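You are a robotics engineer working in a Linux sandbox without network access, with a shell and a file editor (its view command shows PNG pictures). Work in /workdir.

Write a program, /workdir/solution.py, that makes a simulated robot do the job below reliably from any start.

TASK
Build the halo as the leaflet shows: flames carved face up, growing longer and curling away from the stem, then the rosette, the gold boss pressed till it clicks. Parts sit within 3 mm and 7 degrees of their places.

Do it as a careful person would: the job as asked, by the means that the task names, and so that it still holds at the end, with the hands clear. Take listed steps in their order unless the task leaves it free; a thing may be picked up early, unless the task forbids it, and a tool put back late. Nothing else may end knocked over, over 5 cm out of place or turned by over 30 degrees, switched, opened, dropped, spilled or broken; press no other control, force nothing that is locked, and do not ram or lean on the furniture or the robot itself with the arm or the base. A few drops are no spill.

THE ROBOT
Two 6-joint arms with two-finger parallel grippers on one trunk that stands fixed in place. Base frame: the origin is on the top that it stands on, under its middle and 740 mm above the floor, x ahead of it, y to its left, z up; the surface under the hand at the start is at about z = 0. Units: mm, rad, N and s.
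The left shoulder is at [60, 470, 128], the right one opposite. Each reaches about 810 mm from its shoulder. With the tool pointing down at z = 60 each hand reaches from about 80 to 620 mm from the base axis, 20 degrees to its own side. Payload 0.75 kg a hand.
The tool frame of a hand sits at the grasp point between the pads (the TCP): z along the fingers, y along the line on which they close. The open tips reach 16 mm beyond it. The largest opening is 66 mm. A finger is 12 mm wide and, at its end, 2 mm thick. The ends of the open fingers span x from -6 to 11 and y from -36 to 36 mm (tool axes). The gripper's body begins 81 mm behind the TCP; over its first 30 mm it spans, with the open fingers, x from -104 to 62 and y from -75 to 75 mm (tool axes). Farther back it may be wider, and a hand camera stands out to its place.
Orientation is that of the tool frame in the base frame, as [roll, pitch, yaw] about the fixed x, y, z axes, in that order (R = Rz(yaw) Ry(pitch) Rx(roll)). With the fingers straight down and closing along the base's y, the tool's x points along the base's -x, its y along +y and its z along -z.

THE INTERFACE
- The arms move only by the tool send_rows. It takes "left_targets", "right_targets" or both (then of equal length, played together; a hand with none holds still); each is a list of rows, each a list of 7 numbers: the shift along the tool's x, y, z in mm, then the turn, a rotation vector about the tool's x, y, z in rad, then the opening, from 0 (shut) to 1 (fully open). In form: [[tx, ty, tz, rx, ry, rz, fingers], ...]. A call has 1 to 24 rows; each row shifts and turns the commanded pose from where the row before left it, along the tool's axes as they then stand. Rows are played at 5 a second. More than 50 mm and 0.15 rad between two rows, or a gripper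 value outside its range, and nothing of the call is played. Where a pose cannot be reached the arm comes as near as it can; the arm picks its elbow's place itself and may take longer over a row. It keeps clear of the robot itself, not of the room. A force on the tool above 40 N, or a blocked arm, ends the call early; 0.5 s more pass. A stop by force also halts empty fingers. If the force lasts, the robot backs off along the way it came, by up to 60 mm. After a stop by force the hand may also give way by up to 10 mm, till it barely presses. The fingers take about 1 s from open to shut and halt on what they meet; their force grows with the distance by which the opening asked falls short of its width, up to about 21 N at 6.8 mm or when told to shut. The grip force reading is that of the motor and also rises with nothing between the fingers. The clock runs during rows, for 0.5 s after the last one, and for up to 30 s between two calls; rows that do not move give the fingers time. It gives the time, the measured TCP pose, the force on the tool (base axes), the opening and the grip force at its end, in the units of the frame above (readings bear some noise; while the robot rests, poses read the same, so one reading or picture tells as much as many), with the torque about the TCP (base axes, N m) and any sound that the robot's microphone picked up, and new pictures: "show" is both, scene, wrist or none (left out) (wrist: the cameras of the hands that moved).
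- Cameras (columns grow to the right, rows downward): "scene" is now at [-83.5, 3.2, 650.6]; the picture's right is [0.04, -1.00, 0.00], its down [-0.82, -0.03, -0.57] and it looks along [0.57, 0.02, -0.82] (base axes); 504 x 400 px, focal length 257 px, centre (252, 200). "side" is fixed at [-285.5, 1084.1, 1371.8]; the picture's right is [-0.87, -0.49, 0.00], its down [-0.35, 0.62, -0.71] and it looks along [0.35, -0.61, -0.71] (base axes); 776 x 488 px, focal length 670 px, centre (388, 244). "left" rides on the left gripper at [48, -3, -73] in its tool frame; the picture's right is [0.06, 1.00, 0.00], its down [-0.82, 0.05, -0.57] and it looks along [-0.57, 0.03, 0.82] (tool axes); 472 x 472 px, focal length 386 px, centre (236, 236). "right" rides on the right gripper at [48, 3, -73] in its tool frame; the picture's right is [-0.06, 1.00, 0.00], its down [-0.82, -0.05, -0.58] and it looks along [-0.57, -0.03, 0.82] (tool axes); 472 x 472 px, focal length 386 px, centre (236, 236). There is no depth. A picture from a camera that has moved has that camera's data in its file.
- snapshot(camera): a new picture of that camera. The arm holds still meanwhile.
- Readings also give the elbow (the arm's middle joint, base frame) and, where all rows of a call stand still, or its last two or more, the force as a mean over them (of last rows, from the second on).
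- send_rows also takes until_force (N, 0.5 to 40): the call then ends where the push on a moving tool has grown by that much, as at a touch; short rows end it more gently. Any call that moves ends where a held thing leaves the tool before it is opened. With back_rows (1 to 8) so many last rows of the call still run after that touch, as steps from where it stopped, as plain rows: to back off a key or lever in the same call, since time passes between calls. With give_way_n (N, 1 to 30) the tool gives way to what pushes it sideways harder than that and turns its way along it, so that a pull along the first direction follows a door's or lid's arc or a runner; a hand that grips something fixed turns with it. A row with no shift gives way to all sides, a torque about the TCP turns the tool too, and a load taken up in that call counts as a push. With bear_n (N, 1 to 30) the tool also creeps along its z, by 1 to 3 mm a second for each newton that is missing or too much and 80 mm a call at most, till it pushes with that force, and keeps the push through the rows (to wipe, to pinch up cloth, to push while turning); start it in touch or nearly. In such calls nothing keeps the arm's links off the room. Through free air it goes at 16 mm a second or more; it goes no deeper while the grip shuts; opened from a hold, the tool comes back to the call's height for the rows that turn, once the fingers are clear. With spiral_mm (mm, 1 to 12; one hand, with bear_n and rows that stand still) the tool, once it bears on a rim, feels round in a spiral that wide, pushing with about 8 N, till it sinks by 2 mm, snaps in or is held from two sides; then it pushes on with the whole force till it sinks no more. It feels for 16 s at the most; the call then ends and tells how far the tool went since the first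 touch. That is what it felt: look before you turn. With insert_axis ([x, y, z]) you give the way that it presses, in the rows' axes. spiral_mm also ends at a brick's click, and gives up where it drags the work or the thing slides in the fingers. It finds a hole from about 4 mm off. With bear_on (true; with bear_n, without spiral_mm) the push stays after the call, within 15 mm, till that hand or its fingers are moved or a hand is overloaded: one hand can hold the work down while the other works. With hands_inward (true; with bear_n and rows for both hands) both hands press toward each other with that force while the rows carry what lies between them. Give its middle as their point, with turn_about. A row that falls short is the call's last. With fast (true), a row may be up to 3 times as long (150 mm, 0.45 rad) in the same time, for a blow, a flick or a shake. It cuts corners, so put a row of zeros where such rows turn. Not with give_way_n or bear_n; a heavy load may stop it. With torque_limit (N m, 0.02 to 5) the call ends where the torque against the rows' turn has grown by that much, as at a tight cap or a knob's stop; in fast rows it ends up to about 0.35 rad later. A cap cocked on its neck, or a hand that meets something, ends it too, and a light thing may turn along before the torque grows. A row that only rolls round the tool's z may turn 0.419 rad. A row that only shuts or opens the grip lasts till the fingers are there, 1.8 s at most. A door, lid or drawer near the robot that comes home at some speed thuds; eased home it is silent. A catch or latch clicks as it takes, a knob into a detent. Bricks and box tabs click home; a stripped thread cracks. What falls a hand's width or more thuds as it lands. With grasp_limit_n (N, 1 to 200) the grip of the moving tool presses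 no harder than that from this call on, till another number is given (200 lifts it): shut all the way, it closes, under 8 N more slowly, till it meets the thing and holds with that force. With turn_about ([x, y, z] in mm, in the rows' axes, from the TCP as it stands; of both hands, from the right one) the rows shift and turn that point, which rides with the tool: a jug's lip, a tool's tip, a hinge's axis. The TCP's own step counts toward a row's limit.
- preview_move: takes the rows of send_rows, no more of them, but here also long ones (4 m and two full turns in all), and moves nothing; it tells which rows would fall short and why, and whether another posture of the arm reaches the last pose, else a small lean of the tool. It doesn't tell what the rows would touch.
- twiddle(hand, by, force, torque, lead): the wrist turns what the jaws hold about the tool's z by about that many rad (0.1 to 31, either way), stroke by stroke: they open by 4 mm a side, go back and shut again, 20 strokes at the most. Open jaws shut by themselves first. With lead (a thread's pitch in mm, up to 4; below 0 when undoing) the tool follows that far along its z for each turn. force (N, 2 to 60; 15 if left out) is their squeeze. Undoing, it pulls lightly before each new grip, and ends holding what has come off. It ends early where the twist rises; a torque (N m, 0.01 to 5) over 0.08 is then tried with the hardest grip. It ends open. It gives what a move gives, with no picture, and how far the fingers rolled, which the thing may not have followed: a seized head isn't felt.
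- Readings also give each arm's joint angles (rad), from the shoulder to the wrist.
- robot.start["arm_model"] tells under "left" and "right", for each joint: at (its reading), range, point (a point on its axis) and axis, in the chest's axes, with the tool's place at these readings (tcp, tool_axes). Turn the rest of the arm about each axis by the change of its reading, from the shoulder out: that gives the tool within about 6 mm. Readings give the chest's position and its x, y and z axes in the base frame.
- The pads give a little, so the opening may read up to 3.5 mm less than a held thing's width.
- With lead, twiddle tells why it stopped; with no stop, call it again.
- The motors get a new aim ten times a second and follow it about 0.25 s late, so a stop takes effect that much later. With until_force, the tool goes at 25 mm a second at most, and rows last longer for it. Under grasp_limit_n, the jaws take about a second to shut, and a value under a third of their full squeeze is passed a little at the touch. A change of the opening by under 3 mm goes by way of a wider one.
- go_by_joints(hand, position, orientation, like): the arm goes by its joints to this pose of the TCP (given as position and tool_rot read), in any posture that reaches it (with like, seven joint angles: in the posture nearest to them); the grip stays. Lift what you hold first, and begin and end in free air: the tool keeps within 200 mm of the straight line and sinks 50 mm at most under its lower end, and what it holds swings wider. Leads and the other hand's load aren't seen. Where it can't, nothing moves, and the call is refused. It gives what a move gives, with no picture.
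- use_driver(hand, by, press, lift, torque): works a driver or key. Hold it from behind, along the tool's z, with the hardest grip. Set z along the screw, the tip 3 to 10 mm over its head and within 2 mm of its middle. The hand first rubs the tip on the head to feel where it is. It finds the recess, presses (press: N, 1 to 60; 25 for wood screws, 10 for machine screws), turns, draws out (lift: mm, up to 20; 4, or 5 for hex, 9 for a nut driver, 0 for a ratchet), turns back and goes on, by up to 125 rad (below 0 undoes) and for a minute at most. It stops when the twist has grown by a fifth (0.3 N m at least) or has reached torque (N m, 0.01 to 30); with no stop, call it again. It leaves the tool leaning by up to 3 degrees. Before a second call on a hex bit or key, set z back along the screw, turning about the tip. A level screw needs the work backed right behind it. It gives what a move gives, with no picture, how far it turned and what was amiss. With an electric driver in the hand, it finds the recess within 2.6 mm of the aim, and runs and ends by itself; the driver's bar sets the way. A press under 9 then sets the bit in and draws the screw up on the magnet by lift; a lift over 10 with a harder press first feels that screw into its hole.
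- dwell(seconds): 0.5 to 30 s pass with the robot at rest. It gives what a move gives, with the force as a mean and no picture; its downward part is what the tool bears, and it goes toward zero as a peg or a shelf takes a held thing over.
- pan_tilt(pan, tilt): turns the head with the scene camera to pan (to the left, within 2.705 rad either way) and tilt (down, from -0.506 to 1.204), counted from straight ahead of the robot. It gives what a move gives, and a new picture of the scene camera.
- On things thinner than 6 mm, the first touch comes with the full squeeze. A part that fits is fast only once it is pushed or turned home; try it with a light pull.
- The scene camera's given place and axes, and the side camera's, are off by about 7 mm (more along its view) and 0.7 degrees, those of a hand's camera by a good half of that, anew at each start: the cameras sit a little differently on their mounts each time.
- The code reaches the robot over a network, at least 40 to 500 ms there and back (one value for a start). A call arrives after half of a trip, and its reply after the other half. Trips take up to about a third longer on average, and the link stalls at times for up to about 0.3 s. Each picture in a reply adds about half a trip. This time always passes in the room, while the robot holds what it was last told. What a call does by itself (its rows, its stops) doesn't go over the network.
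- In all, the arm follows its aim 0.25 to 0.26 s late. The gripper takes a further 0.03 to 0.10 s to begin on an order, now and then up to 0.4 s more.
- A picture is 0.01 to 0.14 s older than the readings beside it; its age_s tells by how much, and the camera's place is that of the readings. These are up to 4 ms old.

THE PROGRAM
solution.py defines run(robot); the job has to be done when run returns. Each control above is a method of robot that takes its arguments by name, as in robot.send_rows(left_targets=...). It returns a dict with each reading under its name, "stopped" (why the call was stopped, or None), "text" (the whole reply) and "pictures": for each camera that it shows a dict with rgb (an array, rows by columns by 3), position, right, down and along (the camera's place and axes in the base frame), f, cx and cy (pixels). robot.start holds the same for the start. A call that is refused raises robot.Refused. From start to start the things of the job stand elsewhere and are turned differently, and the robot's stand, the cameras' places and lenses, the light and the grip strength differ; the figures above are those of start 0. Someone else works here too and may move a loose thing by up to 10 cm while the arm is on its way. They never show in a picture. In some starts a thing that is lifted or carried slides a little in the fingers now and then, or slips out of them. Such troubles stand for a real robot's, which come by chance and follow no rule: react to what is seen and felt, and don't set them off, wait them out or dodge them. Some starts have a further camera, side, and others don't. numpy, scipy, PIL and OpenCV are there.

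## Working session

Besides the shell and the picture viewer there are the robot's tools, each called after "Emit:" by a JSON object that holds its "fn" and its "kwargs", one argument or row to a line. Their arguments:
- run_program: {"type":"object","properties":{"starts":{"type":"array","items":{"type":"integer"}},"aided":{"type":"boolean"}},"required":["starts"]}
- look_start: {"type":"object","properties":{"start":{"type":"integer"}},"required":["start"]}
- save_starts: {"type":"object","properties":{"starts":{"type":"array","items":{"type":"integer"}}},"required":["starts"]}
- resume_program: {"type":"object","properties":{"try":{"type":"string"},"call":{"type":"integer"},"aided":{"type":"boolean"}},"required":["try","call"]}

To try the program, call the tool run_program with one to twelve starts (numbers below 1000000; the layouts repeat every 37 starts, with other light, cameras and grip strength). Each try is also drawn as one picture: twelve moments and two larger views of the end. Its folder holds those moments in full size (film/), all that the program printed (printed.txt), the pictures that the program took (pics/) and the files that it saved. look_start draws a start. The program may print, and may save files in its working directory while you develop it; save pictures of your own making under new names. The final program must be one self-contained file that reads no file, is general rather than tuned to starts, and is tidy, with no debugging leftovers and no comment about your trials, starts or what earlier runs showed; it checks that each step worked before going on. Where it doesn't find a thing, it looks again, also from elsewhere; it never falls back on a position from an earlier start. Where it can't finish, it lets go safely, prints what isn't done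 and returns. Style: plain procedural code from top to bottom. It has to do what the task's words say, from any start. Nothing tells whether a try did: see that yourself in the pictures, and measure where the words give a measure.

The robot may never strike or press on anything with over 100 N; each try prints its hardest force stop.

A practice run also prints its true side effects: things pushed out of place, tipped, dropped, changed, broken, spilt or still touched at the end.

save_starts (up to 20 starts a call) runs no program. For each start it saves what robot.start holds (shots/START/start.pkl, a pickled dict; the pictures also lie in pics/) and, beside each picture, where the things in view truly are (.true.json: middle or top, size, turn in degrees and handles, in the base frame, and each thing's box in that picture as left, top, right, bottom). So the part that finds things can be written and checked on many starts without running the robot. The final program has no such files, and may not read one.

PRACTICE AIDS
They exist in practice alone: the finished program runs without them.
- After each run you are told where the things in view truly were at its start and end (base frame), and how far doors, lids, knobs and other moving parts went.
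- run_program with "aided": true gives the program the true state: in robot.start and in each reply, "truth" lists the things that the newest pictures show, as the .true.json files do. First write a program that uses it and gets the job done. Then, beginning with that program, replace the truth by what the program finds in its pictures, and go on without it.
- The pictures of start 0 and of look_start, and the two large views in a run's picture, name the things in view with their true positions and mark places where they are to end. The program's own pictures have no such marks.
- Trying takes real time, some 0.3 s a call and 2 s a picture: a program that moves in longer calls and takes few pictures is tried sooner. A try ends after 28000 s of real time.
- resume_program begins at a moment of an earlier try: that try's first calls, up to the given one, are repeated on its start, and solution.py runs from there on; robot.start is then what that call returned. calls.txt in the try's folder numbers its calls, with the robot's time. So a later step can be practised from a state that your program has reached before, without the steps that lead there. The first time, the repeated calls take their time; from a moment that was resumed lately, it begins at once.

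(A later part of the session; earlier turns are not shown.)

```bash
cd /workdir; grep "^##\|off\|STOP" runs/020_start24/log.txt | grep -v saved | sed 's/bias.*grasp/G/' | cut -c1-130 | head -220
```

```text
## 106 pick crown flame right [9.0 0.0 18.5 | 0.0 0.0 180.0]
## 110 put crown flame right [308.4 -234.9 0.0 | 0.0 0.0 86.2]
## 117 pick crown flame right [16.0 0.0 18.5 | 0.0 0.0 0.0]
## 121 insert crown flame right
   off 0 [0.6 -1.3 19.3 | -0.0 -0.0 -0.0] G [1.0 -1.2 0.9 | -0.1 0.5 -0.3]
   off 1 [-0.2 -0.3 20.9 | -0.2 0.2 -0.0] G [1.0 -1.3 0.9 | -0.5 0.5 -0.3]
   off 2 [1.1 1.7 16.6 | -0.6 -0.4 -0.5] G [1.0 -1.1 0.8 | -1.5 0.4 -0.7]
   off 3 [1.3 0.1 14.6 | 1.0 10.9 1.8] G [1.6 -1.8 4.0 | -0.7 11.5 1.3]
   off 4 [-0.1 -0.0 9.9 | 0.5 7.4 0.3] G [1.2 -2.0 6.9 | -0.2 18.9 1.9]
   off 5 [0.4 0.2 7.4 | -0.3 0.7 0.6] G [0.9 -1.8 7.7 | -0.6 19.9 1.5]
   off 6 [0.8 0.1 7.4 | 0.5 -0.7 0.8] G [0.9 -2.0 7.7 | -0.5 19.9 1.8]
   off 7 [0.6 0.2 7.4 | 0.3 -0.6 0.7] G [0.8 -1.9 7.9 | -0.7 20.0 1.7]
## 133 seated crown flame 179 0.99 [1.6 0.1 5.7 | -0.0 -1.7 0.3]
## 136 pressed crown flame [1.8 0.4 1.4 | 0.9 -0.5 -0.1]
## 138 seated crown flame 170 0.99 [0.4 -0.1 -0.4 | -0.3 0.5 -0.7]
## 140 pick left long flame left [16.0 -1.2 18.5 | 0.0 0.0 0.0]
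## 144 insert left long flame left
   off 0 [-0.6 -1.2 22.0 | -0.5 0.4 -0.2] G [-0.5 -0.2 0.6 | 0.6 0.5 3.9]
   off 1 [-0.2 0.1 21.2 | -0.7 0.1 -0.0] G [-0.5 -0.3 0.7 | 0.4 0.2 4.0]
   off 2 [0.3 -0.6 15.4 | -0.4 0.8 -0.3] G [-0.6 -0.3 1.0 | 0.4 0.7 4.0]
   off 3 [0.0 -0.2 14.3 | -0.1 0.1 -0.7] G [-0.6 -0.3 0.9 | 0.3 0.6 4.0]
   off 4 [0.1 -0.1 13.8 | -0.2 0.4 0.2] G [-0.6 -0.2 1.0 | 0.4 0.7 3.9]
   off 5 [-0.0 -0.0 12.6 | -0.1 0.1 -0.4] G [-0.6 -0.2 0.9 | 0.4 0.6 3.9]
   off 6 [0.1 -0.0 10.8 | -0.4 0.4 0.5] G [-0.6 -0.2 1.0 | 0.6 0.6 3.9]
   off 7 [-0.1 -0.0 8.6 | -0.6 0.4 -0.0] G [-0.7 -0.3 1.1 | 0.6 0.6 4.0]
   off 8 [-0.3 -0.1 6.3 | -0.1 0.1 -0.3] G [-0.7 -0.3 1.1 | 0.8 0.4 4.0]
   off 9 [-0.5 -0.1 4.7 | -0.3 0.5 -0.0] G [-1.0 -0.2 1.3 | 1.0 0.4 4.0]
   off 10 [-0.8 -0.1 4.2 | -0.3 0.2 -0.3] G [-1.2 -0.2 1.4 | 1.1 0.2 4.0]
   off 11 [-0.7 -0.1 2.2 | -0.6 0.4 -0.3] G [-1.2 -0.2 1.4 | 1.1 0.3 4.0]
   off 12 [-0.7 -0.2 1.2 | -0.5 0.2 -0.2] G [-1.2 -0.2 1.4 | 1.0 0.2 4.0]
## 160 straighten [0.0 1.8 0.0 | 0.0 0.0 -2.8]
## 163 seated left long flame 189 1.0 [-0.1 -0.0 -0.0 | -0.0 0.3 0.4]
## 165 pick right long flame right [16.0 1.2 18.5 | 0.0 0.0 0.0]
## 169 insert right long flame right
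   off 0 [1.6 0.1 18.4 | 0.3 -0.1 -0.0] G [-2.1 -0.4 0.8 | -0.4 2.2 -4.1]
   off 1 [1.0 0.4 18.4 | 1.0 -0.1 -0.2] G [-2.1 -0.3 0.4 | 0.3 2.0 -4.1]
   off 2 [1.2 -0.1 15.5 | -0.3 -0.6 -0.1] G [-2.0 -0.3 0.1 | 0.0 1.5 -4.1]
   off 3 [-1.4 1.1 16.5 | -0.5 1.3 -0.1] G [-2.0 -0.4 1.2 | -0.6 2.6 -4.0]
   off 4 [-0.5 2.4 16.6 | -0.4 4.0 -0.3] G [-2.3 -0.4 2.4 | -1.0 6.5 -4.2]
   off 5 [0.3 1.6 15.5 | 0.3 4.6 0.3] G [-2.6 -0.3 3.4 | -0.8 10.8 -4.3]
   off 6 [0.3 0.1 14.0 | -0.3 1.5 -0.8] G [-2.6 -0.4 4.2 | -1.2 12.0 -4.2]
   off 7 [-0.1 0.1 10.6 | -0.3 0.2 0.4] G [-2.7 -0.4 4.3 | -1.2 12.1 -4.2]
   off 8 [0.1 0.0 7.8 | 0.3 0.3 -0.2] G [-2.7 -0.4 4.5 | -1.2 12.3 -4.2]
   off 9 [0.0 0.1 7.3 | 0.3 0.2 -0.2] G [-2.7 -0.4 4.4 | -1.4 12.1 -4.2]
   off 10 [0.1 0.1 6.7 | 0.5 0.3 -0.2] G [-2.7 -0.4 4.5 | -1.2 12.3 -4.2]
## 184 seated right long flame 186 0.99 [-0.6 0.1 3.4 | -0.3 3.1 0.5]
## 187 pressed right long flame [2.6 2.5 1.2 | 0.9 -0.6 -0.2]
## 189 seated right long flame 189 1.0 [-0.1 0.2 0.9 | 0.6 0.6 -0.4]
## 191 pick left medium flame left [16.0 -1.2 18.5 | 0.0 0.0 0.0]
## 196 insert left medium flame left
   off 0 [1.1 1.0 21.7 | -0.2 0.4 0.1] G [-0.5 0.3 1.1 | 0.4 -0.0 1.8]
   off 1 [2.2 2.0 21.4 | -0.3 0.3 0.1] G [-0.5 0.4 1.0 | 0.2 0.0 1.7]
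   off 2 [-0.6 0.1 13.9 | 0.6 0.3 0.3] G [-0.7 0.2 0.8 | 0.8 -0.1 2.1]
   off 3 [-0.8 -0.0 14.2 | -0.1 1.9 -0.0] G [-1.0 0.2 1.8 | 0.7 1.2 2.0]
   off 4 [-0.2 0.2 10.5 | -0.3 -0.9 -0.2] G [-0.5 0.5 0.9 | 0.4 -0.1 1.7]
   off 5 [0.7 0.7 6.3 | -0.1 -0.2 -0.7] G [0.1 0.8 0.1 | 0.3 -0.8 1.3]
   off 6 [0.4 0.6 4.9 | -0.0 0.5 -0.4] G [0.1 0.8 -0.0 | 0.5 -1.0 1.3]
   off 7 [-0.7 -0.1 3.9 | 0.2 1.7 0.4] G [-0.9 0.2 1.6 | 0.9 0.2 2.2]
   off 8 [-0.7 -0.2 1.6 | -0.8 1.0 0.3] G [-0.9 0.1 1.8 | 0.1 0.8 2.1]
   off 9 [-0.4 -0.1 0.9 | 0.5 0.4 0.9] G [-1.0 0.1 1.8 | 0.7 0.4 2.3]
## 209 straighten [-3.7 6.0 0.0 | 0.0 0.0 -2.9]
## 212 seated left medium flame 140 0.99 [-0.3 0.1 0.5 | 0.0 0.3 1.0]
## 214 pick right medium flame left [16.0 1.2 18.5 | 0.0 0.0 0.0]
## 218 insert right medium flame left
   off 0 [-0.4 1.1 22.4 | 0.1 -0.4 0.1] G [0.7 0.2 0.0 | -0.1 0.7 -1.0]
   off 1 [-0.7 -0.5 23.2 | -0.9 0.7 -0.5] G [0.4 0.3 0.6 | -0.9 1.8 -1.5]
   off 2 [0.9 0.4 15.9 | -0.9 6.0 -1.2] G [-0.0 0.6 2.2 | -1.7 8.3 -3.1]
   off 3 [0.2 0.2 15.4 | 0.3 12.1 -1.2] G [-0.8 1.1 6.0 | -1.3 20.9 -4.8]
   off 4 [2.2 1.1 9.8 | -2.2 9.7 -1.5] G [1.2 2.2 7.0 | -3.5 31.2 -6.6]
   off 5 [2.8 1.3 8.5 | -0.7 0.3 -2.6] G [0.8 2.5 7.9 | -5.0 32.7 -7.3]
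   off 6 [2.1 1.5 8.2 | 0.4 -1.0 -2.1] G [0.7 2.5 8.0 | -4.9 32.6 -7.2]
   off 7 [1.9 1.5 8.1 | 0.2 -1.0 -1.9] G [0.6 2.4 8.1 | -5.0 32.5 -7.2]
## 230 seated right medium flame 139 0.98 [-2.7 1.0 7.8 | 0.6 4.7 -0.4]
## 233 pressed right medium flame [1.5 0.1 1.6 | -0.9 -0.4 0.1]
## 235 seated right medium flame 136 1.0 [-0.7 0.1 1.3 | -0.2 0.6 -0.2]
## 237 pick left short flame right [16.0 -1.2 18.5 | 0.0 0.0 0.0]
## 242 insert left short flame right
   off 0 [-1.3 0.1 18.1 | -0.0 -0.0 -0.3] G [0.8 -1.2 0.1 | -0.3 1.1 0.7]
   off 1 [1.2 -1.7 22.2 | -0.5 0.5 -0.0] G [0.5 -1.3 1.0 | -0.3 1.8 0.9]
   off 2 [2.4 0.2 12.9 | -0.1 2.0 0.2] G [1.1 -0.9 0.2 | 0.1 4.2 0.7]
   off 3 [1.1 -0.3 14.3 | 1.4 17.7 2.8] G [-0.7 -1.6 5.6 | 1.6 22.3 3.5]
   off 4 [4.1 1.3 11.8 | 0.4 12.5 -3.7] G [1.2 -0.4 6.1 | 0.8 35.1 0.6]
   off 5 [4.5 2.4 13.9 | 0.6 14.0 -3.0] G [3.3 0.4 10.5 | 0.4 49.7 -1.8]
   off 6 [1.9 1.8 18.0 | 1.5 -2.6 2.0] G [5.3 2.3 11.4 | 2.8 47.6 -0.7]
   off 7 [3.3 0.1 14.6 | 0.2 -0.8 -0.1] G [5.3 2.3 11.4 | 2.8 47.6 -0.7]
   off 8 [0.7 3.3 16.6 | 2.2 -5.4 -5.6] G [5.8 4.0 14.5 | 2.2 42.9 -7.2]
   off 9 [-9.4 -13.1 27.7 | 1.0 0.2 15.7] G [3.3 -8.6 29.5 | 8.9 42.7 7.1]
   off 10 [-4.6 -14.7 15.1 | 2.9 5.8 16.5] G [-3.0 -14.6 25.4 | 19.0 48.1 23.1]
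## 256 insert left short flame right
## 257 put left short flame right [280.1 -197.3 0.0 | 0.0 0.0 50.6]
## 263 pick left short flame right [16.0 -1.2 18.5 | 0.0 0.0 0.0]
## 267 pick left short flame right [16.0 -1.2 18.5 | 0.0 0.0 0.0]
## 271 insert left short flame right
   off 0 [-0.1 -2.3 19.0 | -0.3 -0.2 -0.1] G [-2.8 -1.2 1.5 | -1.6 4.2 0.1]
   off 1 [0.3 0.1 19.0 | -0.0 0.2 -0.3] G [-2.8 -1.1 1.6 | -1.7 4.3 0.1]
   off 2 [2.4 -0.2 16.2 | -0.4 0.2 0.6] G [-2.9 -1.2 1.8 | -1.6 4.9 0.4]
   off 3 [1.7 0.4 13.1 | 1.3 -1.3 -0.1] G [-2.2 -0.7 0.5 | -0.1 4.0 0.0]
   off 4 [0.6 0.2 6.5 | 0.5 1.9 -0.4] G [-2.5 -0.9 1.2 | 0.1 5.7 0.3]
   off 5 [0.7 0.1 -0.4 | 0.0 -0.2 -0.1] G [-2.5 -0.8 1.3 | 0.1 5.6 0.3]
## 282 seated left short flame 134 0.96 [-0.2 -0.0 -0.4 | -0.6 2.0 0.5]
## 285 pick right short flame left [16.0 1.2 18.5 | 0.0 0.0 0.0]
## 290 insert right short flame left
   off 0 [-0.3 0.6 19.7 | 0.2 -0.2 0.3] G [-4.8 0.5 -0.8 | 0.8 3.4 1.4]
   off 1 [0.6 -0.4 23.4 | 1.0 -0.1 0.7] G [-5.4 0.6 -0.5 | 1.8 3.7 2.1]
   off 2 [2.9 -0.3 17.2 | 0.2 -0.6 -0.2] G [-5.4 0.7 -0.5 | 2.0 3.9 2.1]
   off 3 [1.8 -0.5 12.3 | -2.1 0.7 0.6] G [-5.4 -0.0 -0.8 | 0.2 5.1 2.7]
   off 4 [-1.5 -0.9 0.8 | -1.2 -0.4 0.6] G [-7.3 -0.9 1.3 | -0.7 4.2 2.7]
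## 297 straighten [-10.3 3.0 0.0 | 0.0 0.0 -6.0]
## 300 seated right short flame 126 0.98 [0.4 -0.1 -0.5 | -0.2 1.5 -2.0]
## 302 pick left tiny flame left [16.0 -1.2 18.5 | 0.0 0.0 0.0]
## 306 insert left tiny flame left
   off 0 [-0.3 0.9 22.1 | 0.7 0.5 -0.2] G [-2.2 -0.2 0.0 | -0.9 0.7 -2.7]
   off 1 [1.7 0.8 20.2 | 0.6 -0.0 -0.4] G [-2.2 -0.2 0.0 | -0.8 0.4 -2.9]
   off 2 [0.7 1.0 14.8 | -1.1 1.2 -1.0] G [-2.3 -0.1 0.2 | -2.2 1.3 -3.9]
   off 3 [0.2 -0.0 11.1 | -0.2 0.1 -0.9] G [-2.3 -0.1 0.1 | -2.4 1.3 -4.0]
   off 4 [-0.7 0.3 10.4 | 1.3 4.4 -2.0] G [-3.0 0.3 1.0 | -1.6 4.8 -4.3]
   off 5 [0.3 0.2 7.1 | -0.6 -1.6 -0.5] G [-2.6 -0.1 0.5 | -2.6 2.7 -4.2]
   off 6 [-2.0 2.1 2.4 | -0.7 2.4 0.1] G [-3.2 -0.2 1.5 | -3.6 4.8 -4.0]
   off 7 [-1.8 1.9 2.4 | -0.1 3.8 0.2] G [-3.8 -0.3 2.4 | -4.0 8.0 -3.8]
   off 8 [-0.7 0.7 2.4 | 1.6 4.2 -0.8] G [-4.2 0.1 2.9 | -2.8 11.5 -4.2]
## 318 straighten [-4.0 -1.0 0.0 | 0.0 0.0 -2.8]
## 321 seated left tiny flame 129 0.98 [-0.5 0.1 -0.0 | -0.3 2.2 0.0]
## 324 pick right tiny flame right [16.0 1.2 18.5 | 0.0 0.0 0.0]
## 332 pick right tiny flame right [16.0 1.2 18.5 | 0.0 0.0 0.0]
## 336 insert right tiny flame right
337 r t1328 [ 353.8 -143.2   58.3] F [-5.8, -7.0, -1.5] op 0.0   STOP stopped in row 14 (right hand): the held thing left the tool
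## 341 pick right tiny flame right [16.0 1.2 18.5 | 0.0 0.0 0.0]
## 345 insert right tiny flame right
   off 0 [-0.5 -0.8 21.4 | -0.1 0.3 0.1] G [0.4 -1.0 0.8 | 0.4 0.8 0.2]
   off 1 [1.5 -0.7 22.3 | 0.3 1.9 -0.2] G [0.2 -1.1 1.3 | 0.6 2.4 0.5]
   off 2 [1.4 -1.0 14.6 | -0.9 -1.7 -0.1] G [0.5 -1.3 0.8 | -0.2 0.7 0.4]
   off 3 [-2.0 -0.7 12.5 | 0.1 1.2 0.3] G [0.2 -1.3 1.2 | 0.1 2.1 0.6]
   off 4 [1.3 0.6 9.0 | 0.5 0.1 0.1] G [0.3 -1.1 1.2 | 0.6 2.5 0.6]
   off 5 [0.2 0.4 6.9 | -0.4 0.6 -0.3] G [0.0 -1.2 1.5 | 0.3 3.3 0.5]
   off 6 [1.2 0.5 3.9 | -0.8 -0.5 -0.2] G [0.3 -1.2 1.3 | -0.5 3.2 0.2]
   off 7 [-0.9 -0.3 1.9 | -0.6 -0.5 -0.2] G [-0.0 -1.3 1.6 | -0.9 2.7 0.1]
   off 8 [-2.9 -0.9 1.9 | -1.0 -0.5 -0.3] G [-0.2 -1.4 1.8 | -1.7 2.0 -0.1]
   off 9 [-2.9 -0.7 1.0 | 0.5 0.8 -0.4] G [-0.2 -1.3 1.8 | -1.0 2.7 -0.0]
## 358 straighten [-3.4 -2.4 0.0 | 0.0 0.0 -2.2]
## 361 seated right tiny flame 95 0.99 [-0.2 -0.1 -0.5 | -0.3 1.3 0.2]
## 364 pick rosette right [1.3 3.2 18.5 | 0.0 0.0 67.5]
## 368 insert rosette right
   off 0 [2.0 2.2 44.9 | 0.3 -0.4 -0.1] G [0.1 -2.7 -1.0 | 0.2 0.1 -0.2]
   off 1 [0.2 3.3 43.0 | 0.2 -0.3 -0.5] G [0.1 -2.7 -1.0 | 0.2 0.1 -0.2]
   off 2 [0.3 1.1 36.1 | 0.2 -0.2 0.0] G [0.1 -2.7 -1.0 | 0.2 0.1 -0.2]
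   off 3 [0.4 0.8 35.4 | 0.1 -0.2 0.3] G [0.1 -2.7 -1.0 | 0.2 0.1 -0.2]
   off 4 [0.0 0.6 31.6 | 0.2 -0.3 -0.1] G [0.1 -2.7 -1.0 | 0.2 0.1 -0.2]
   off 5 [0.7 0.8 30.2 | 0.3 -0.3 0.2] G [0.1 -2.7 -1.0 | 0.2 0.1 -0.2]
   off 6 [0.2 0.0 27.8 | -0.0 -0.2 0.0] G [0.1 -2.7 -1.0 | 0.2 0.1 -0.2]
   off 7 [0.1 0.5 26.1 | 0.3 -0.3 -0.2] G [0.1 -2.7 -1.0 | 0.2 0.1 -0.2]
   off 8 [0.0 0.5 23.2 | 0.0 0.0 0.0] G [0.1 -2.7 -1.0 | 0.2 0.1 -0.2]
   off 9 [0.6 0.7 20.0 | 0.2 -0.2 0.5] G [0.1 -2.7 -1.0 | 0.2 0.1 -0.2]
   off 10 [0.4 0.9 18.7 | 0.3 -0.3 -0.3] G [0.1 -2.7 -1.0 | 0.2 0.1 -0.2]
   off 11 [0.6 0.9 16.8 | 0.4 -0.3 0.0] G [0.1 -2.7 -1.0 | 0.2 0.1 -0.2]
## 386 pick boss left [1.8 -3.0 18.5 | 0.0 0.0 -60.0]
## 392 insert boss left
   off 0 [-0.7 -0.4 40.7 | -0.4 -0.5 -0.4] G [0.2 0.1 1.9 | -1.6 2.6 -0.7]
   off 1 [-1.2 0.4 40.7 | 0.0 -0.2 -0.3] G [0.2 0.1 1.9 | -1.6 2.6 -0.7]
   off 2 [0.3 0.3 36.1 | -0.3 -0.5 -0.3] G [0.2 0.1 1.9 | -1.6 2.6 -0.7]
   off 3 [-0.2 -0.0 35.0 | -0.5 -0.4 -0.3] G [0.2 0.1 1.9 | -1.6 2.6 -0.7]
   off 4 [0.1 -0.1 32.5 | -0.3 -0.4 -0.3] G [0.2 0.1 1.9 | -1.6 2.6 -0.7]
   off 5 [-0.1 -0.2 30.6 | -0.6 -0.5 0.1] G [0.2 0.1 1.9 | -1.6 2.6 -0.7]
   off 6 [0.0 -0.3 30.6 | -0.6 -0.5 0.0] G [0.2 0.1 1.9 | -1.6 2.6 -0.7]
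   off 7 [-0.2 0.2 30.5 | -0.6 -0.6 0.3] G [0.2 0.1 1.9 | -1.6 2.6 -0.7]
```

```bash
cd /workdir && wc -l p/*.py && cat p/a_base.py p/b_arm.py
```

```text
  204 p/a_base.py
  215 p/b_arm.py
  227 p/c_see.py
  616 p/d_job.py
   31 p/dbg.py
 1293 total
"""Builds the flame halo: disc, nine flames, rosette and boss.

Poses are 4x4 matrices in the base frame; lengths are in mm and angles in rad. A part's own frame lies on its
underside: under the middle of a round part, and at a flame's root with x towards its tip.
"""
import cv2
import numpy as np
from numpy.linalg import inv, norm
from scipy.optimize import least_squares
from scipy.spatial.distance import cdist
from scipy.spatial.transform import Rotation

ARM = {}    # for each hand: joint aim and reading, grip, calibration, and what it holds
ROOM = {}   # the robot, its last reply, the edges of the table and the places of the parts


# ---------------------------------------------------------------- rigid motions

def turn(vector):
    angle = np.sqrt(vector[0] ** 2 + vector[1] ** 2 + vector[2] ** 2)
    if angle < 1e-12:
        return np.eye(3)
    x, y, z = np.asarray(vector) / angle
    cross = np.array([[0, -z, y], [z, 0, -x], [-y, x, 0]])
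    return np.eye(3) + np.sin(angle) * cross + (1 - np.cos(angle)) * cross @ cross


def frame(position=(0, 0, 0), axes=np.eye(3)):
    pose = np.eye(4)
    pose[:3, :3], pose[:3, 3] = axes, position
    return pose


def shift(x, y, z):
    return frame((x, y, z))


def rx(angle):
    c, s = np.cos(angle), np.sin(angle)
    return np.array([[1, 0, 0, 0], [0, c, -s, 0], [0, s, c, 0], [0, 0, 0, 1]])


def ry(angle):
    c, s = np.cos(angle), np.sin(angle)
    return np.array([[c, 0, s, 0], [0, 1, 0, 0], [-s, 0, c, 0], [0, 0, 0, 1]])


def rz(angle):
    c, s = np.cos(angle), np.sin(angle)
    return np.array([[c, -s, 0, 0], [s, c, 0, 0], [0, 0, 1, 0], [0, 0, 0, 1]])


def flat(x, y, angle):
    return shift(x, y, 0) @ rz(angle)


def lifted(pose, height):
    return shift(0, 0, height) @ pose


def apply(pose, points):
    return np.asarray(points, float) @ pose[:3, :3].T + pose[:3, 3]


def heading(pose):
    return np.arctan2(pose[1, 0], pose[0, 0])


def level(pose):
    return flat(pose[0, 3], pose[1, 3], heading(pose))


def slant(pose):
    return np.arccos(min(pose[2, 2], 1))


def twist(pose):
    """A pose as six numbers: its shift and its rotation vector."""
    return np.r_[pose[:3, 3], Rotation.from_matrix(pose[:3, :3]).as_rotvec()]


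def gap(a, b):
    """Shift and rotation vector from pose b to pose a, in base axes."""
    return twist(frame(a[:3, 3] - b[:3, 3], a[:3, :3] @ b[:3, :3].T))


# ---------------------------------------------------------------- the parts

DISC, ROSETTE, BOSS = 'disc', 'rosette', 'boss'

# Flame bodies seen from above, carved face up, as they sit left of the crown.
FLAME_BODY = {
    'crown': [(0, -17.9), (16.3, -20.2), (20.5, -20.4), (24.8, -19.8), (27, -16.6), (32.9, -16.1), (40.1, -14.2),
              (51.7, -9.5), (53.7, -7.4), (77.5, -1.7), (80.2, -0.6), (80.2, 0.6), (77.5, 1.7), (53.7, 7.4),
              (51.7, 9.5), (40.1, 14.2), (32.9, 16.1), (27, 16.6), (24.8, 19.8), (20.5, 20.4), (16.3, 20.2),
              (0, 17.9)],
    'long': [(0, -17.5), (7.1, -19.6), (13.6, -21.1), (15.4, -21.2), (16.9, -18.4), (23.7, -20.1), (29, -20.6),
             (39.2, -20.6), (40.7, -19.4), (48.7, -21), (58.9, -24.2), (61.4, -24.1), (67.3, -26), (67, -24.4),
             (50.4, -10.5), (47.6, -7), (35.8, 5.1), (32.1, 8.2), (27.7, 11.1), (26.3, 14.3), (25, 15.4),
             (20.9, 17.4), (16.3, 18.4), (6.1, 17.8), (3.8, 18.7), (0, 17.7)],
    'medium': [(0, -17.5), (5.8, -19.6), (11.3, -21.1), (12.5, -21.1), (13.7, -18.3), (18.2, -19.6), (22.1, -20.1),
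               (31.8, -19.8), (33.3, -18.5), (39.2, -19.3), (45.6, -21.2), (54.6, -22.4), (54.9, -21.9), (54.8, -21),
               (48.2, -15.4), (41.1, -8.7), (29.6, 5.5), (26.5, 8.6), (22.9, 11.1), (21.7, 14.5), (20.4, 15.5),
               (17.7, 17.2), (13.7, 18.4), (7.1, 17.7), (1.7, 18.4), (0, 17.2)],
    'short': [(0, -18.2), (5.2, -20.1), (9, -21.3), (10.1, -21.3), (11, -18.5), (16, -19.9), (20.6, -19.8),
              (25.8, -18.9), (26.9, -17.4), (32, -17.7), (37.1, -18.8), (40.9, -18.2), (44.3, -19.1), (44.2, -17.2),
              (33.6, -7.1), (31.1, -3.1), (22.3, 8.7), (18.5, 11.9), (17.2, 15.8), (13.4, 18.2), (10.7, 18.7),
              (7.1, 18.2), (1.7, 18.7), (0, 17.8)],
    'tiny': [(0, -18.1), (5.5, -20.6), (7.5, -21), (8, -18.7), (14.3, -19.2), (19.1, -17.4), (20.1, -15.9),
             (24.4, -15.7), (28.7, -16), (30.2, -15), (32.9, -15), (33.1, -13.5), (25, -5), (16.5, 9.6),
             (13.8, 12.3), (13, 15.9), (10.6, 18.1), (8.2, 18.9), (2.9, 17.9), (1.9, 18.8), (0, 17.7)]}


def edge_samples(low, top, step):
    """Points, with their directions, along the lower, upper and jutting upright edges of a solid."""
    sense = np.sign(cv2.contourArea(low[:, :2].astype(np.float32), True))
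    points, ways = [], []
    for i in range(len(low)):
        edges = [(ring[i - 1], ring[i]) for ring in (low, top)]
        before, after = low[i - 1] - low[i - 2], low[i] - low[i - 1]
        if sense * np.cross(before, after)[2] > 0.3 * norm(before) * norm(after):
            edges.append((low[i - 1], top[i - 1]))
        for a, b in edges:
            count = max(1, round(norm(b - a) / step))
            points += [a + (b - a) * (k + 0.5) / count for k in range(count)]
            ways += [(b - a) / norm(b - a)] * count
    return np.c_[points, ways]


def model_of(solids, step=1.0):
    """A model made of solids, each given by its lower and its upper ring of corners."""
    samples = np.concatenate([edge_samples(low, top, step) for low, top in solids])
    moments = cv2.moments(solids[0][0][:, :2].astype(np.float32))
    centre = np.array([moments['m10'] / moments['m00'], moments['m01'] / moments['m00'], 7])
    rim = samples[samples[:, 2] == 0, :3]
    footprint = np.concatenate([rim[::4]] + [rim[::12] * k + centre * [1, 1, 0] * (1 - k) for k in (0.3, 0.65)])
    return dict(solids=solids, points=samples[:, :3], ways=samples[:, 3:], centre=centre, area=moments['m00'],
                footprint=footprint)


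def prism(outline, height):
    outline = np.array(outline, float)[:, :2]
    return np.c_[outline, np.zeros(len(outline))], np.c_[outline, np.broadcast_to(height, len(outline))]


def circle(radius, z, count=24):
    angles = np.arange(count) * 2 * np.pi / count
    return np.c_[radius * np.cos(angles), radius * np.sin(angles), np.full(count, z)]


def flame_model(size, side):
    tenon = [(0, 16), (0, 5.68), (-14.15, 9.2), (-14.15, -9.2), (0, -5.68), (0, -16)]
    heights = [14.8, 16, 16, 16, 16, 14.8] + [13.6] * len(FLAME_BODY[size])
    return model_of([prism(np.array(tenon + FLAME_BODY[size]) * [1, side], heights)])


def disc_model():
    side = [(65, -21.12, 0), (65, -6.02, 0), (50.98, -9.55, 0), (50.98, 9.55, 0), (65, 6.02, 0)]
    rim = [corner[:2] for k in range(-4, 5) for corner in apply(rz(k * np.pi / 5), side)]
    stem = [(-65, 21.12), (-65.1, 16.83), (-71.33, 15.54), (-95.06, 10.97), (-117, 11)]
    return model_of([prism(rim + stem + [(x, -y) for x, y in stem[:0:-1]], 15.2)], 1.5)


def rosette_model():
    angles = np.linspace(-1.24, 1.24, 9)[:-1]
    petal = np.c_[18 + 9.2 * np.cos(angles), 9.2 * np.sin(angles), 0 * angles]
    return model_of([prism(np.concatenate([apply(rz(k * np.pi / 4), petal) for k in range(8)]), 10.6)], 1.2)


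def boss_model():
    rings = [circle(*ring) for ring in ((11.05, 0), (11.05, 8.5), (10.2, 11.7), (7.8, 14.5), (4.2, 16.4))]
    return model_of(list(zip(rings, rings[1:])))


def list_parts():
    """All parts in the leaflet's order: model, place on the disc, and how each is gripped and fitted.

    grip is where the fingertips go, width what they hold there, entry the height of the underside where it meets
    the slot or the peg, nose the point that enters, and turns the number of ways in which the part fits.
    """
    parts = {DISC: dict(disc_model(), place=np.eye(4), grip=(0, 0, 20), width=8, turns=1)}
    for k, size in enumerate(FLAME_BODY):
        for side, word in ((1, 'left '), (-1, 'right ')) if k else ((0, ''),):
            parts[f'{word}{size} flame'] = dict(
                flame_model(size, side or 1), place=rz(side * k * np.pi / 5) @ shift(65.4, 0, 0),
                grip=(12.5, -1.2 * side, 2.5), width=40, entry=16, nose=(-5, 0, 0), turns=1)
    parts[ROSETTE] = dict(rosette_model(), place=shift(0, 0, 16), grip=(0, 0, 2.5), width=52, entry=38,
                          nose=(0, 0, 0), turns=8)
    parts[BOSS] = dict(boss_model(), place=shift(0, 0, 29), grip=(0, 0, 2.5), width=22, entry=38,
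                       nose=(0, 0, 0), turns=12)
    return parts


PART = list_parts()
ORDER = list(PART)[1:]
FLAMES = ORDER[:-2]


def halo_model(names):
    """The disc with these parts in their places."""
    return model_of([tuple(apply(PART[name]['place'], ring) for ring in solid)
                     for name in [DISC, *names] for solid in PART[name]['solids']], 1.5)


# ---------------------------------------------------------------- the arms

SIDE = {'left': 1, 'right': -1}
SHOULDER = {hand: np.array([60., 470 * side, 128]) for hand, side in SIDE.items()}
UPPER_ARM, FOREARM, WRIST, CRANK = 305.9, 300.0, 199.7, 0.1974
JOINT_LOW = np.array([-3.0, -1.8, 0.5, -1.5, 0.2, -2.94])
JOINT_HIGH = np.array([3.0, 1.2, 3.05, 1.5, 2.18, 2.94])
DOWN = np.diag([-1., 1, -1, 1])     # tool pointing down
TIP = shift(3.5, 0, 16)             # between the fingertips, in the tool frame
FULL_OPENING = 66
TRAVEL_HEIGHT = 62                  # of the fingertips
HAND_SHAPE = np.array([(x, side * y, z) for side in (1, -1) for x, y, z in (
    (-2, 30, 16), (9, 30, 16), (3, 10, 16), (-15, 48, -20), (15, 48, -20), (-22, 70, -60), (0, 72, -60), (22, 70, -60),
    (62, 12, -75), (40, 30, -80), (62, 12, -111), (-60, 25, -100), (-104, 12, -111), (-104, 12, -150),
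    (50, 50, -200), (-50, 50, -200))])


def forward(hand, q):
    return (frame(SHOULDER[hand]) @ rz(q[0]) @ ry(q[1] + CRANK) @ shift(0, 0, UPPER_ARM) @ ry(q[2] - CRANK)
            @ shift(0, 0, FOREARM) @ rz(q[3]) @ ry(q[4]) @ rz(q[5]) @ shift(0, 0, WRIST))


def inverse(hand, pose):
    w = pose[:3, 3] - WRIST * pose[:3, 2] - SHOULDER[hand]
    waist = np.arctan2(w[1], w[0])
    elbow = np.arccos(np.clip((w @ w - UPPER_ARM ** 2 - FOREARM ** 2) / (2 * UPPER_ARM * FOREARM), -1, 1))
    up = (np.arctan2(np.hypot(w[0], w[1]), w[2])
          - np.arctan2(FOREARM * np.sin(elbow), UPPER_ARM + FOREARM * np.cos(elbow)))
    m = (rz(waist) @ ry(up + elbow)).T @ pose
    return np.array([waist, up - CRANK, elbow + CRANK, np.arctan2(m[1, 2], m[0, 2]),
                     np.arccos(np.clip(m[2, 2], -1, 1)), np.arctan2(m[2, 1], -m[2, 0])])


def tool_at(hand, q):
    """Where the tool truly is when the joints read q."""
    return forward(hand, q + ARM[hand]['calibration'][:6])


def tool(hand):
    return tool_at(hand, ARM[hand]['q'])


def joints_for(hand, pose):
    return inverse(hand, pose) - ARM[hand]['calibration'][:6]


def mount(hand, calibration=None):
    """The hand camera's pose in the tool frame."""
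    c = ARM[hand]['calibration'] if calibration is None else calibration
    return ARM[hand]['mount'] @ frame(c[6:9], turn(c[9:]))


def azimuth(hand, point):
    return np.arctan2(point[1] - SHOULDER[hand][1], point[0] - SHOULDER[hand][0])


def read_pose(reply, hand):
    return frame(reply[hand + '_position'], Rotation.from_euler('xyz', reply[hand + '_tool_rot']).as_matrix())


def camera_pose(picture):
    return frame(picture['position'], np.array([picture['right'], picture['down'], picture['along']]).T)


def opening(hand):
    return ROOM['reply'][hand + '_opening']


def clear(points, spare=0):
    """Whether points keep off the table, the mast, the shoulders, the walls and the leaning leaflets."""
    x, y, z = points.T
    mast = np.hypot(x + 0.3 * np.maximum(z - 95, 0), y) - np.interp(z, (20, 40), (54, 32))
    shoulder = np.hypot(x - 60, abs(y) - 470) - np.interp(z, (95, 135), (93, 62))
    behind = np.minimum(np.interp(y, *ROOM['foot']) + 0.65 * z, ROOM['back wall']) - x - 8
    return z.min() > -8 and min(mast.min(), shoulder.min(), behind.min(), y.min() - ROOM['right wall'] - 8) > spare


def allowed(hand, q, spare=0):
    """Whether the arm may take these joint angles, with so many mm to spare."""
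    return (min((q - JOINT_LOW).min(), (JOINT_HIGH - q).min()) > 0.015 * spare
            and clear(apply(tool_at(hand, q), HAND_SHAPE), spare)
            and clear(apply(forward(hand, q), HAND_SHAPE[6:]) + [0, 0, 4], spare - 2))


def raised(pose):
    return lifted(pose, max(0, TRAVEL_HEIGHT - (pose @ TIP)[2, 3]))


def reaches(hand, pose, spare=0):
    """Whether the tool can come down to a pose from the travel height."""
    return all(allowed(hand, joints_for(hand, p), spare) for p in (pose, raised(pose)))


def send(hand, aims, still=2, look=False, **options):
    """Plays joint aims as rows of tool steps. Tells whether all of them were played."""
    arm = ARM[hand]
    poses = [forward(hand, q) for q in [arm['aim'], *aims]]
    steps = [twist(inv(a) @ b).tolist() for a, b in zip(poses, poses[1:])] + [[0.] * 6] * still
    rows = [step + [min(arm['grip'] / FULL_OPENING, 1.)] for step in steps]
    arm['aim'], complete = ([arm['aim'], *aims])[-1], True
    while rows and complete:
        show = 'wrist' if look and len(rows) <= 24 else 'none'
        reply = ROOM['robot'].send_rows(**{hand + '_targets': rows[:24]}, show=show, **options)
        rows, complete = rows[24:], not reply['stopped'] and 'out of reach' not in reply['text']
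        ROOM['reply'], arm['q'] = reply, inverse(hand, read_pose(reply, hand))
        ROOM['heard'] += reply['text']
        dbg_call(hand, reply, complete) #dbg
    if hand in reply.get('pictures', {}):
        arm['q'] = inverse(hand, camera_pose(reply['pictures'][hand]) @ inv(arm['mount']))
    if not complete:
        arm['aim'], arm['aim known'] = arm['q'], False
    return complete


def set_grip(hand, width, look=False):
    ARM[hand]['grip'] = float(width)
    return send(hand, [], still=5, look=look)


def line(hand, start, end, step):
    """Joint angles along a straight line of the tool; the wrist rolls evenly and never through its end stop."""
    ends = []
    for q in (start, end):
        pose = forward(hand, q)
        lean = twist(pose @ rz(q[0] - q[5]) @ DOWN)[3:]
        ends.append(np.r_[pose[:3, 3], lean, q[0] - azimuth(hand, pose[:3, 3]), q[5]])
    change = ends[1] - ends[0]
    count = int(max(norm(change[:3]) / step, norm(gap(forward(hand, start), forward(hand, end))[3:]) / 0.12,
                    abs(change[7] - (end[0] - start[0])) / 0.12)) + 1
    between = [ends[0] + change * k / count for k in range(1, count)]
    return [inverse(hand, frame(v[:3], turn(v[3:6])) @ DOWN @ rz(v[7] - v[6] - azimuth(hand, v)))
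            for v in between] + [end]


def slack(q, sense):
    """How far the aim of each joint has to lead it, for friction and weight, when it moves in this sense."""
    load = 6.29 * np.sin(q[1] + CRANK) + 3.81 * np.sin(q[1] + q[2])
    return np.where(sense > 0, [2.5, 5 - 1.6 * load, 3.5, 1.5, 3, 4], [-2, -3 - 4 * load, -11, -1.5, -8, -4]) / 1000


def drive(hand, path, **options):
    """Takes the joints along a path, each aim leading by its joint's slack, and eases into the end."""
    arm = ARM[hand]
    before, end = [arm['q'], *path][-2:]
    length = norm(gap(forward(hand, before), forward(hand, end)) * [1, 1, 1, 200, 200, 200])
    path = path[:-1] + [end + (before - end) * left / length for left in (12, 5, 1.5) if left < 0.7 * length] + [end]
    aim, reached, aims = arm['aim'], arm['q'], []
    run = np.zeros(6) #dbg
    for q in path:
        change = q - reached
        moving = abs(change) > 0.0015
        new = np.where(moving, q + slack(q, change), aim)
        reached = np.where(moving, q, reached)
        run = np.where(moving, np.where(run * change > 0, run + change, change), run) #dbg
        step = gap(forward(hand, new), forward(hand, aim))
        count = int(max(norm(step[:3]) / 47, norm(step[3:]) / 0.14)) + 1
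        aims += [aim + (new - aim) * (k + 1) / count for k in range(count)]
        aim = new
    complete = send(hand, aims, **options)
    dbg_miss(hand, end, run) #dbg
    return complete


def move(hand, pose, step=15, **options):
    return drive(hand, line(hand, ARM[hand]['q'], joints_for(hand, pose), step), **options)


def travel(hand, pose, **options):
    """Goes up, across and down to a pose; by way of the open table where the straight way is not clear."""
    other = 'left' if hand == 'right' else 'right'
    if not ARM[other]['parked']:
        park(other)
    ARM[hand]['parked'] = False
    up, over = joints_for(hand, raised(tool(hand))), joints_for(hand, raised(pose))
    step = 30 if ARM[hand]['hold'] is not None else 42
    routes = [[up, over]]
    for x, y in ((280, 120), (330, 270)):
        hub = joints_for(hand, shift(x, SIDE[hand] * y, TRAVEL_HEIGHT + 20) @ DOWN)
        routes.append([up, np.r_[hub[:5], up[5]], np.r_[hub[:5], over[5]], over])
    paths = [[q for a, b in zip(route, route[1:]) for q in line(hand, a, b, step)] for route in routes]
    path = min(paths, key=lambda p: sum(not allowed(hand, q, -2) for q in p))
    path = line(hand, ARM[hand]['q'], up, 15) + path
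    if raised(pose)[2, 3] > pose[2, 3] + 1:
        path += [over] + line(hand, over, joints_for(hand, pose), 15)
    return drive(hand, path, **options)


def park(hand):
    """Takes a hand up and aside, clear of the work and of the head camera's view."""
    arm, other = ARM[hand], 'left' if hand == 'right' else 'right'
    was_parked, ARM[other]['parked'] = ARM[other]['parked'], True
    travel(hand, shift(250, 430 * SIDE[hand], 230) @ DOWN, still=0)
    arm['parked'], ARM[other]['parked'] = True, was_parked
    if not arm['aim known']:
        pose = forward(hand, arm['aim'])
        reply = ROOM['robot'].go_by_joints(hand=hand, position=pose[:3, 3].tolist(),
                                           orientation=Rotation.from_matrix(pose[:3, :3]).as_euler('xyz').tolist(),
                                           like=list(ROOM['reply'][hand + '_joint angles']))
        ROOM['reply'], arm['q'], arm['aim known'] = reply, inverse(hand, read_pose(reply, hand)), True
        dbg_call(hand, reply, True) #dbg


def stir(hand, pose, width, calm=0, **options):
    """Eases the tool to a pose while the wrist stirs by so many mm, after some calm rows, to work past friction."""
    q = joints_for(hand, pose)
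    start = ARM[hand]['aim']
    end = q + 0.6 * slack(q, np.ones(6)) + 0.4 * slack(q, -np.ones(6)) - [0, 0, 0.004, 0, 0, 0]
    aims, rows = [], 15 + calm
    for row in range(1, rows + 1):
        size = width / WRIST * np.interp(row, (calm, calm + 3, rows - 4, rows), (0, 1, 1, 0))
        circling = np.array([0, 0, 0, np.sin(1.2 * row), np.sin(0.85 * row), np.sin(row + 1)])
        aims.append(start + (end - start) * min(1, row / 8) + size * circling)
    return send(hand, aims, still=0, **options)
```

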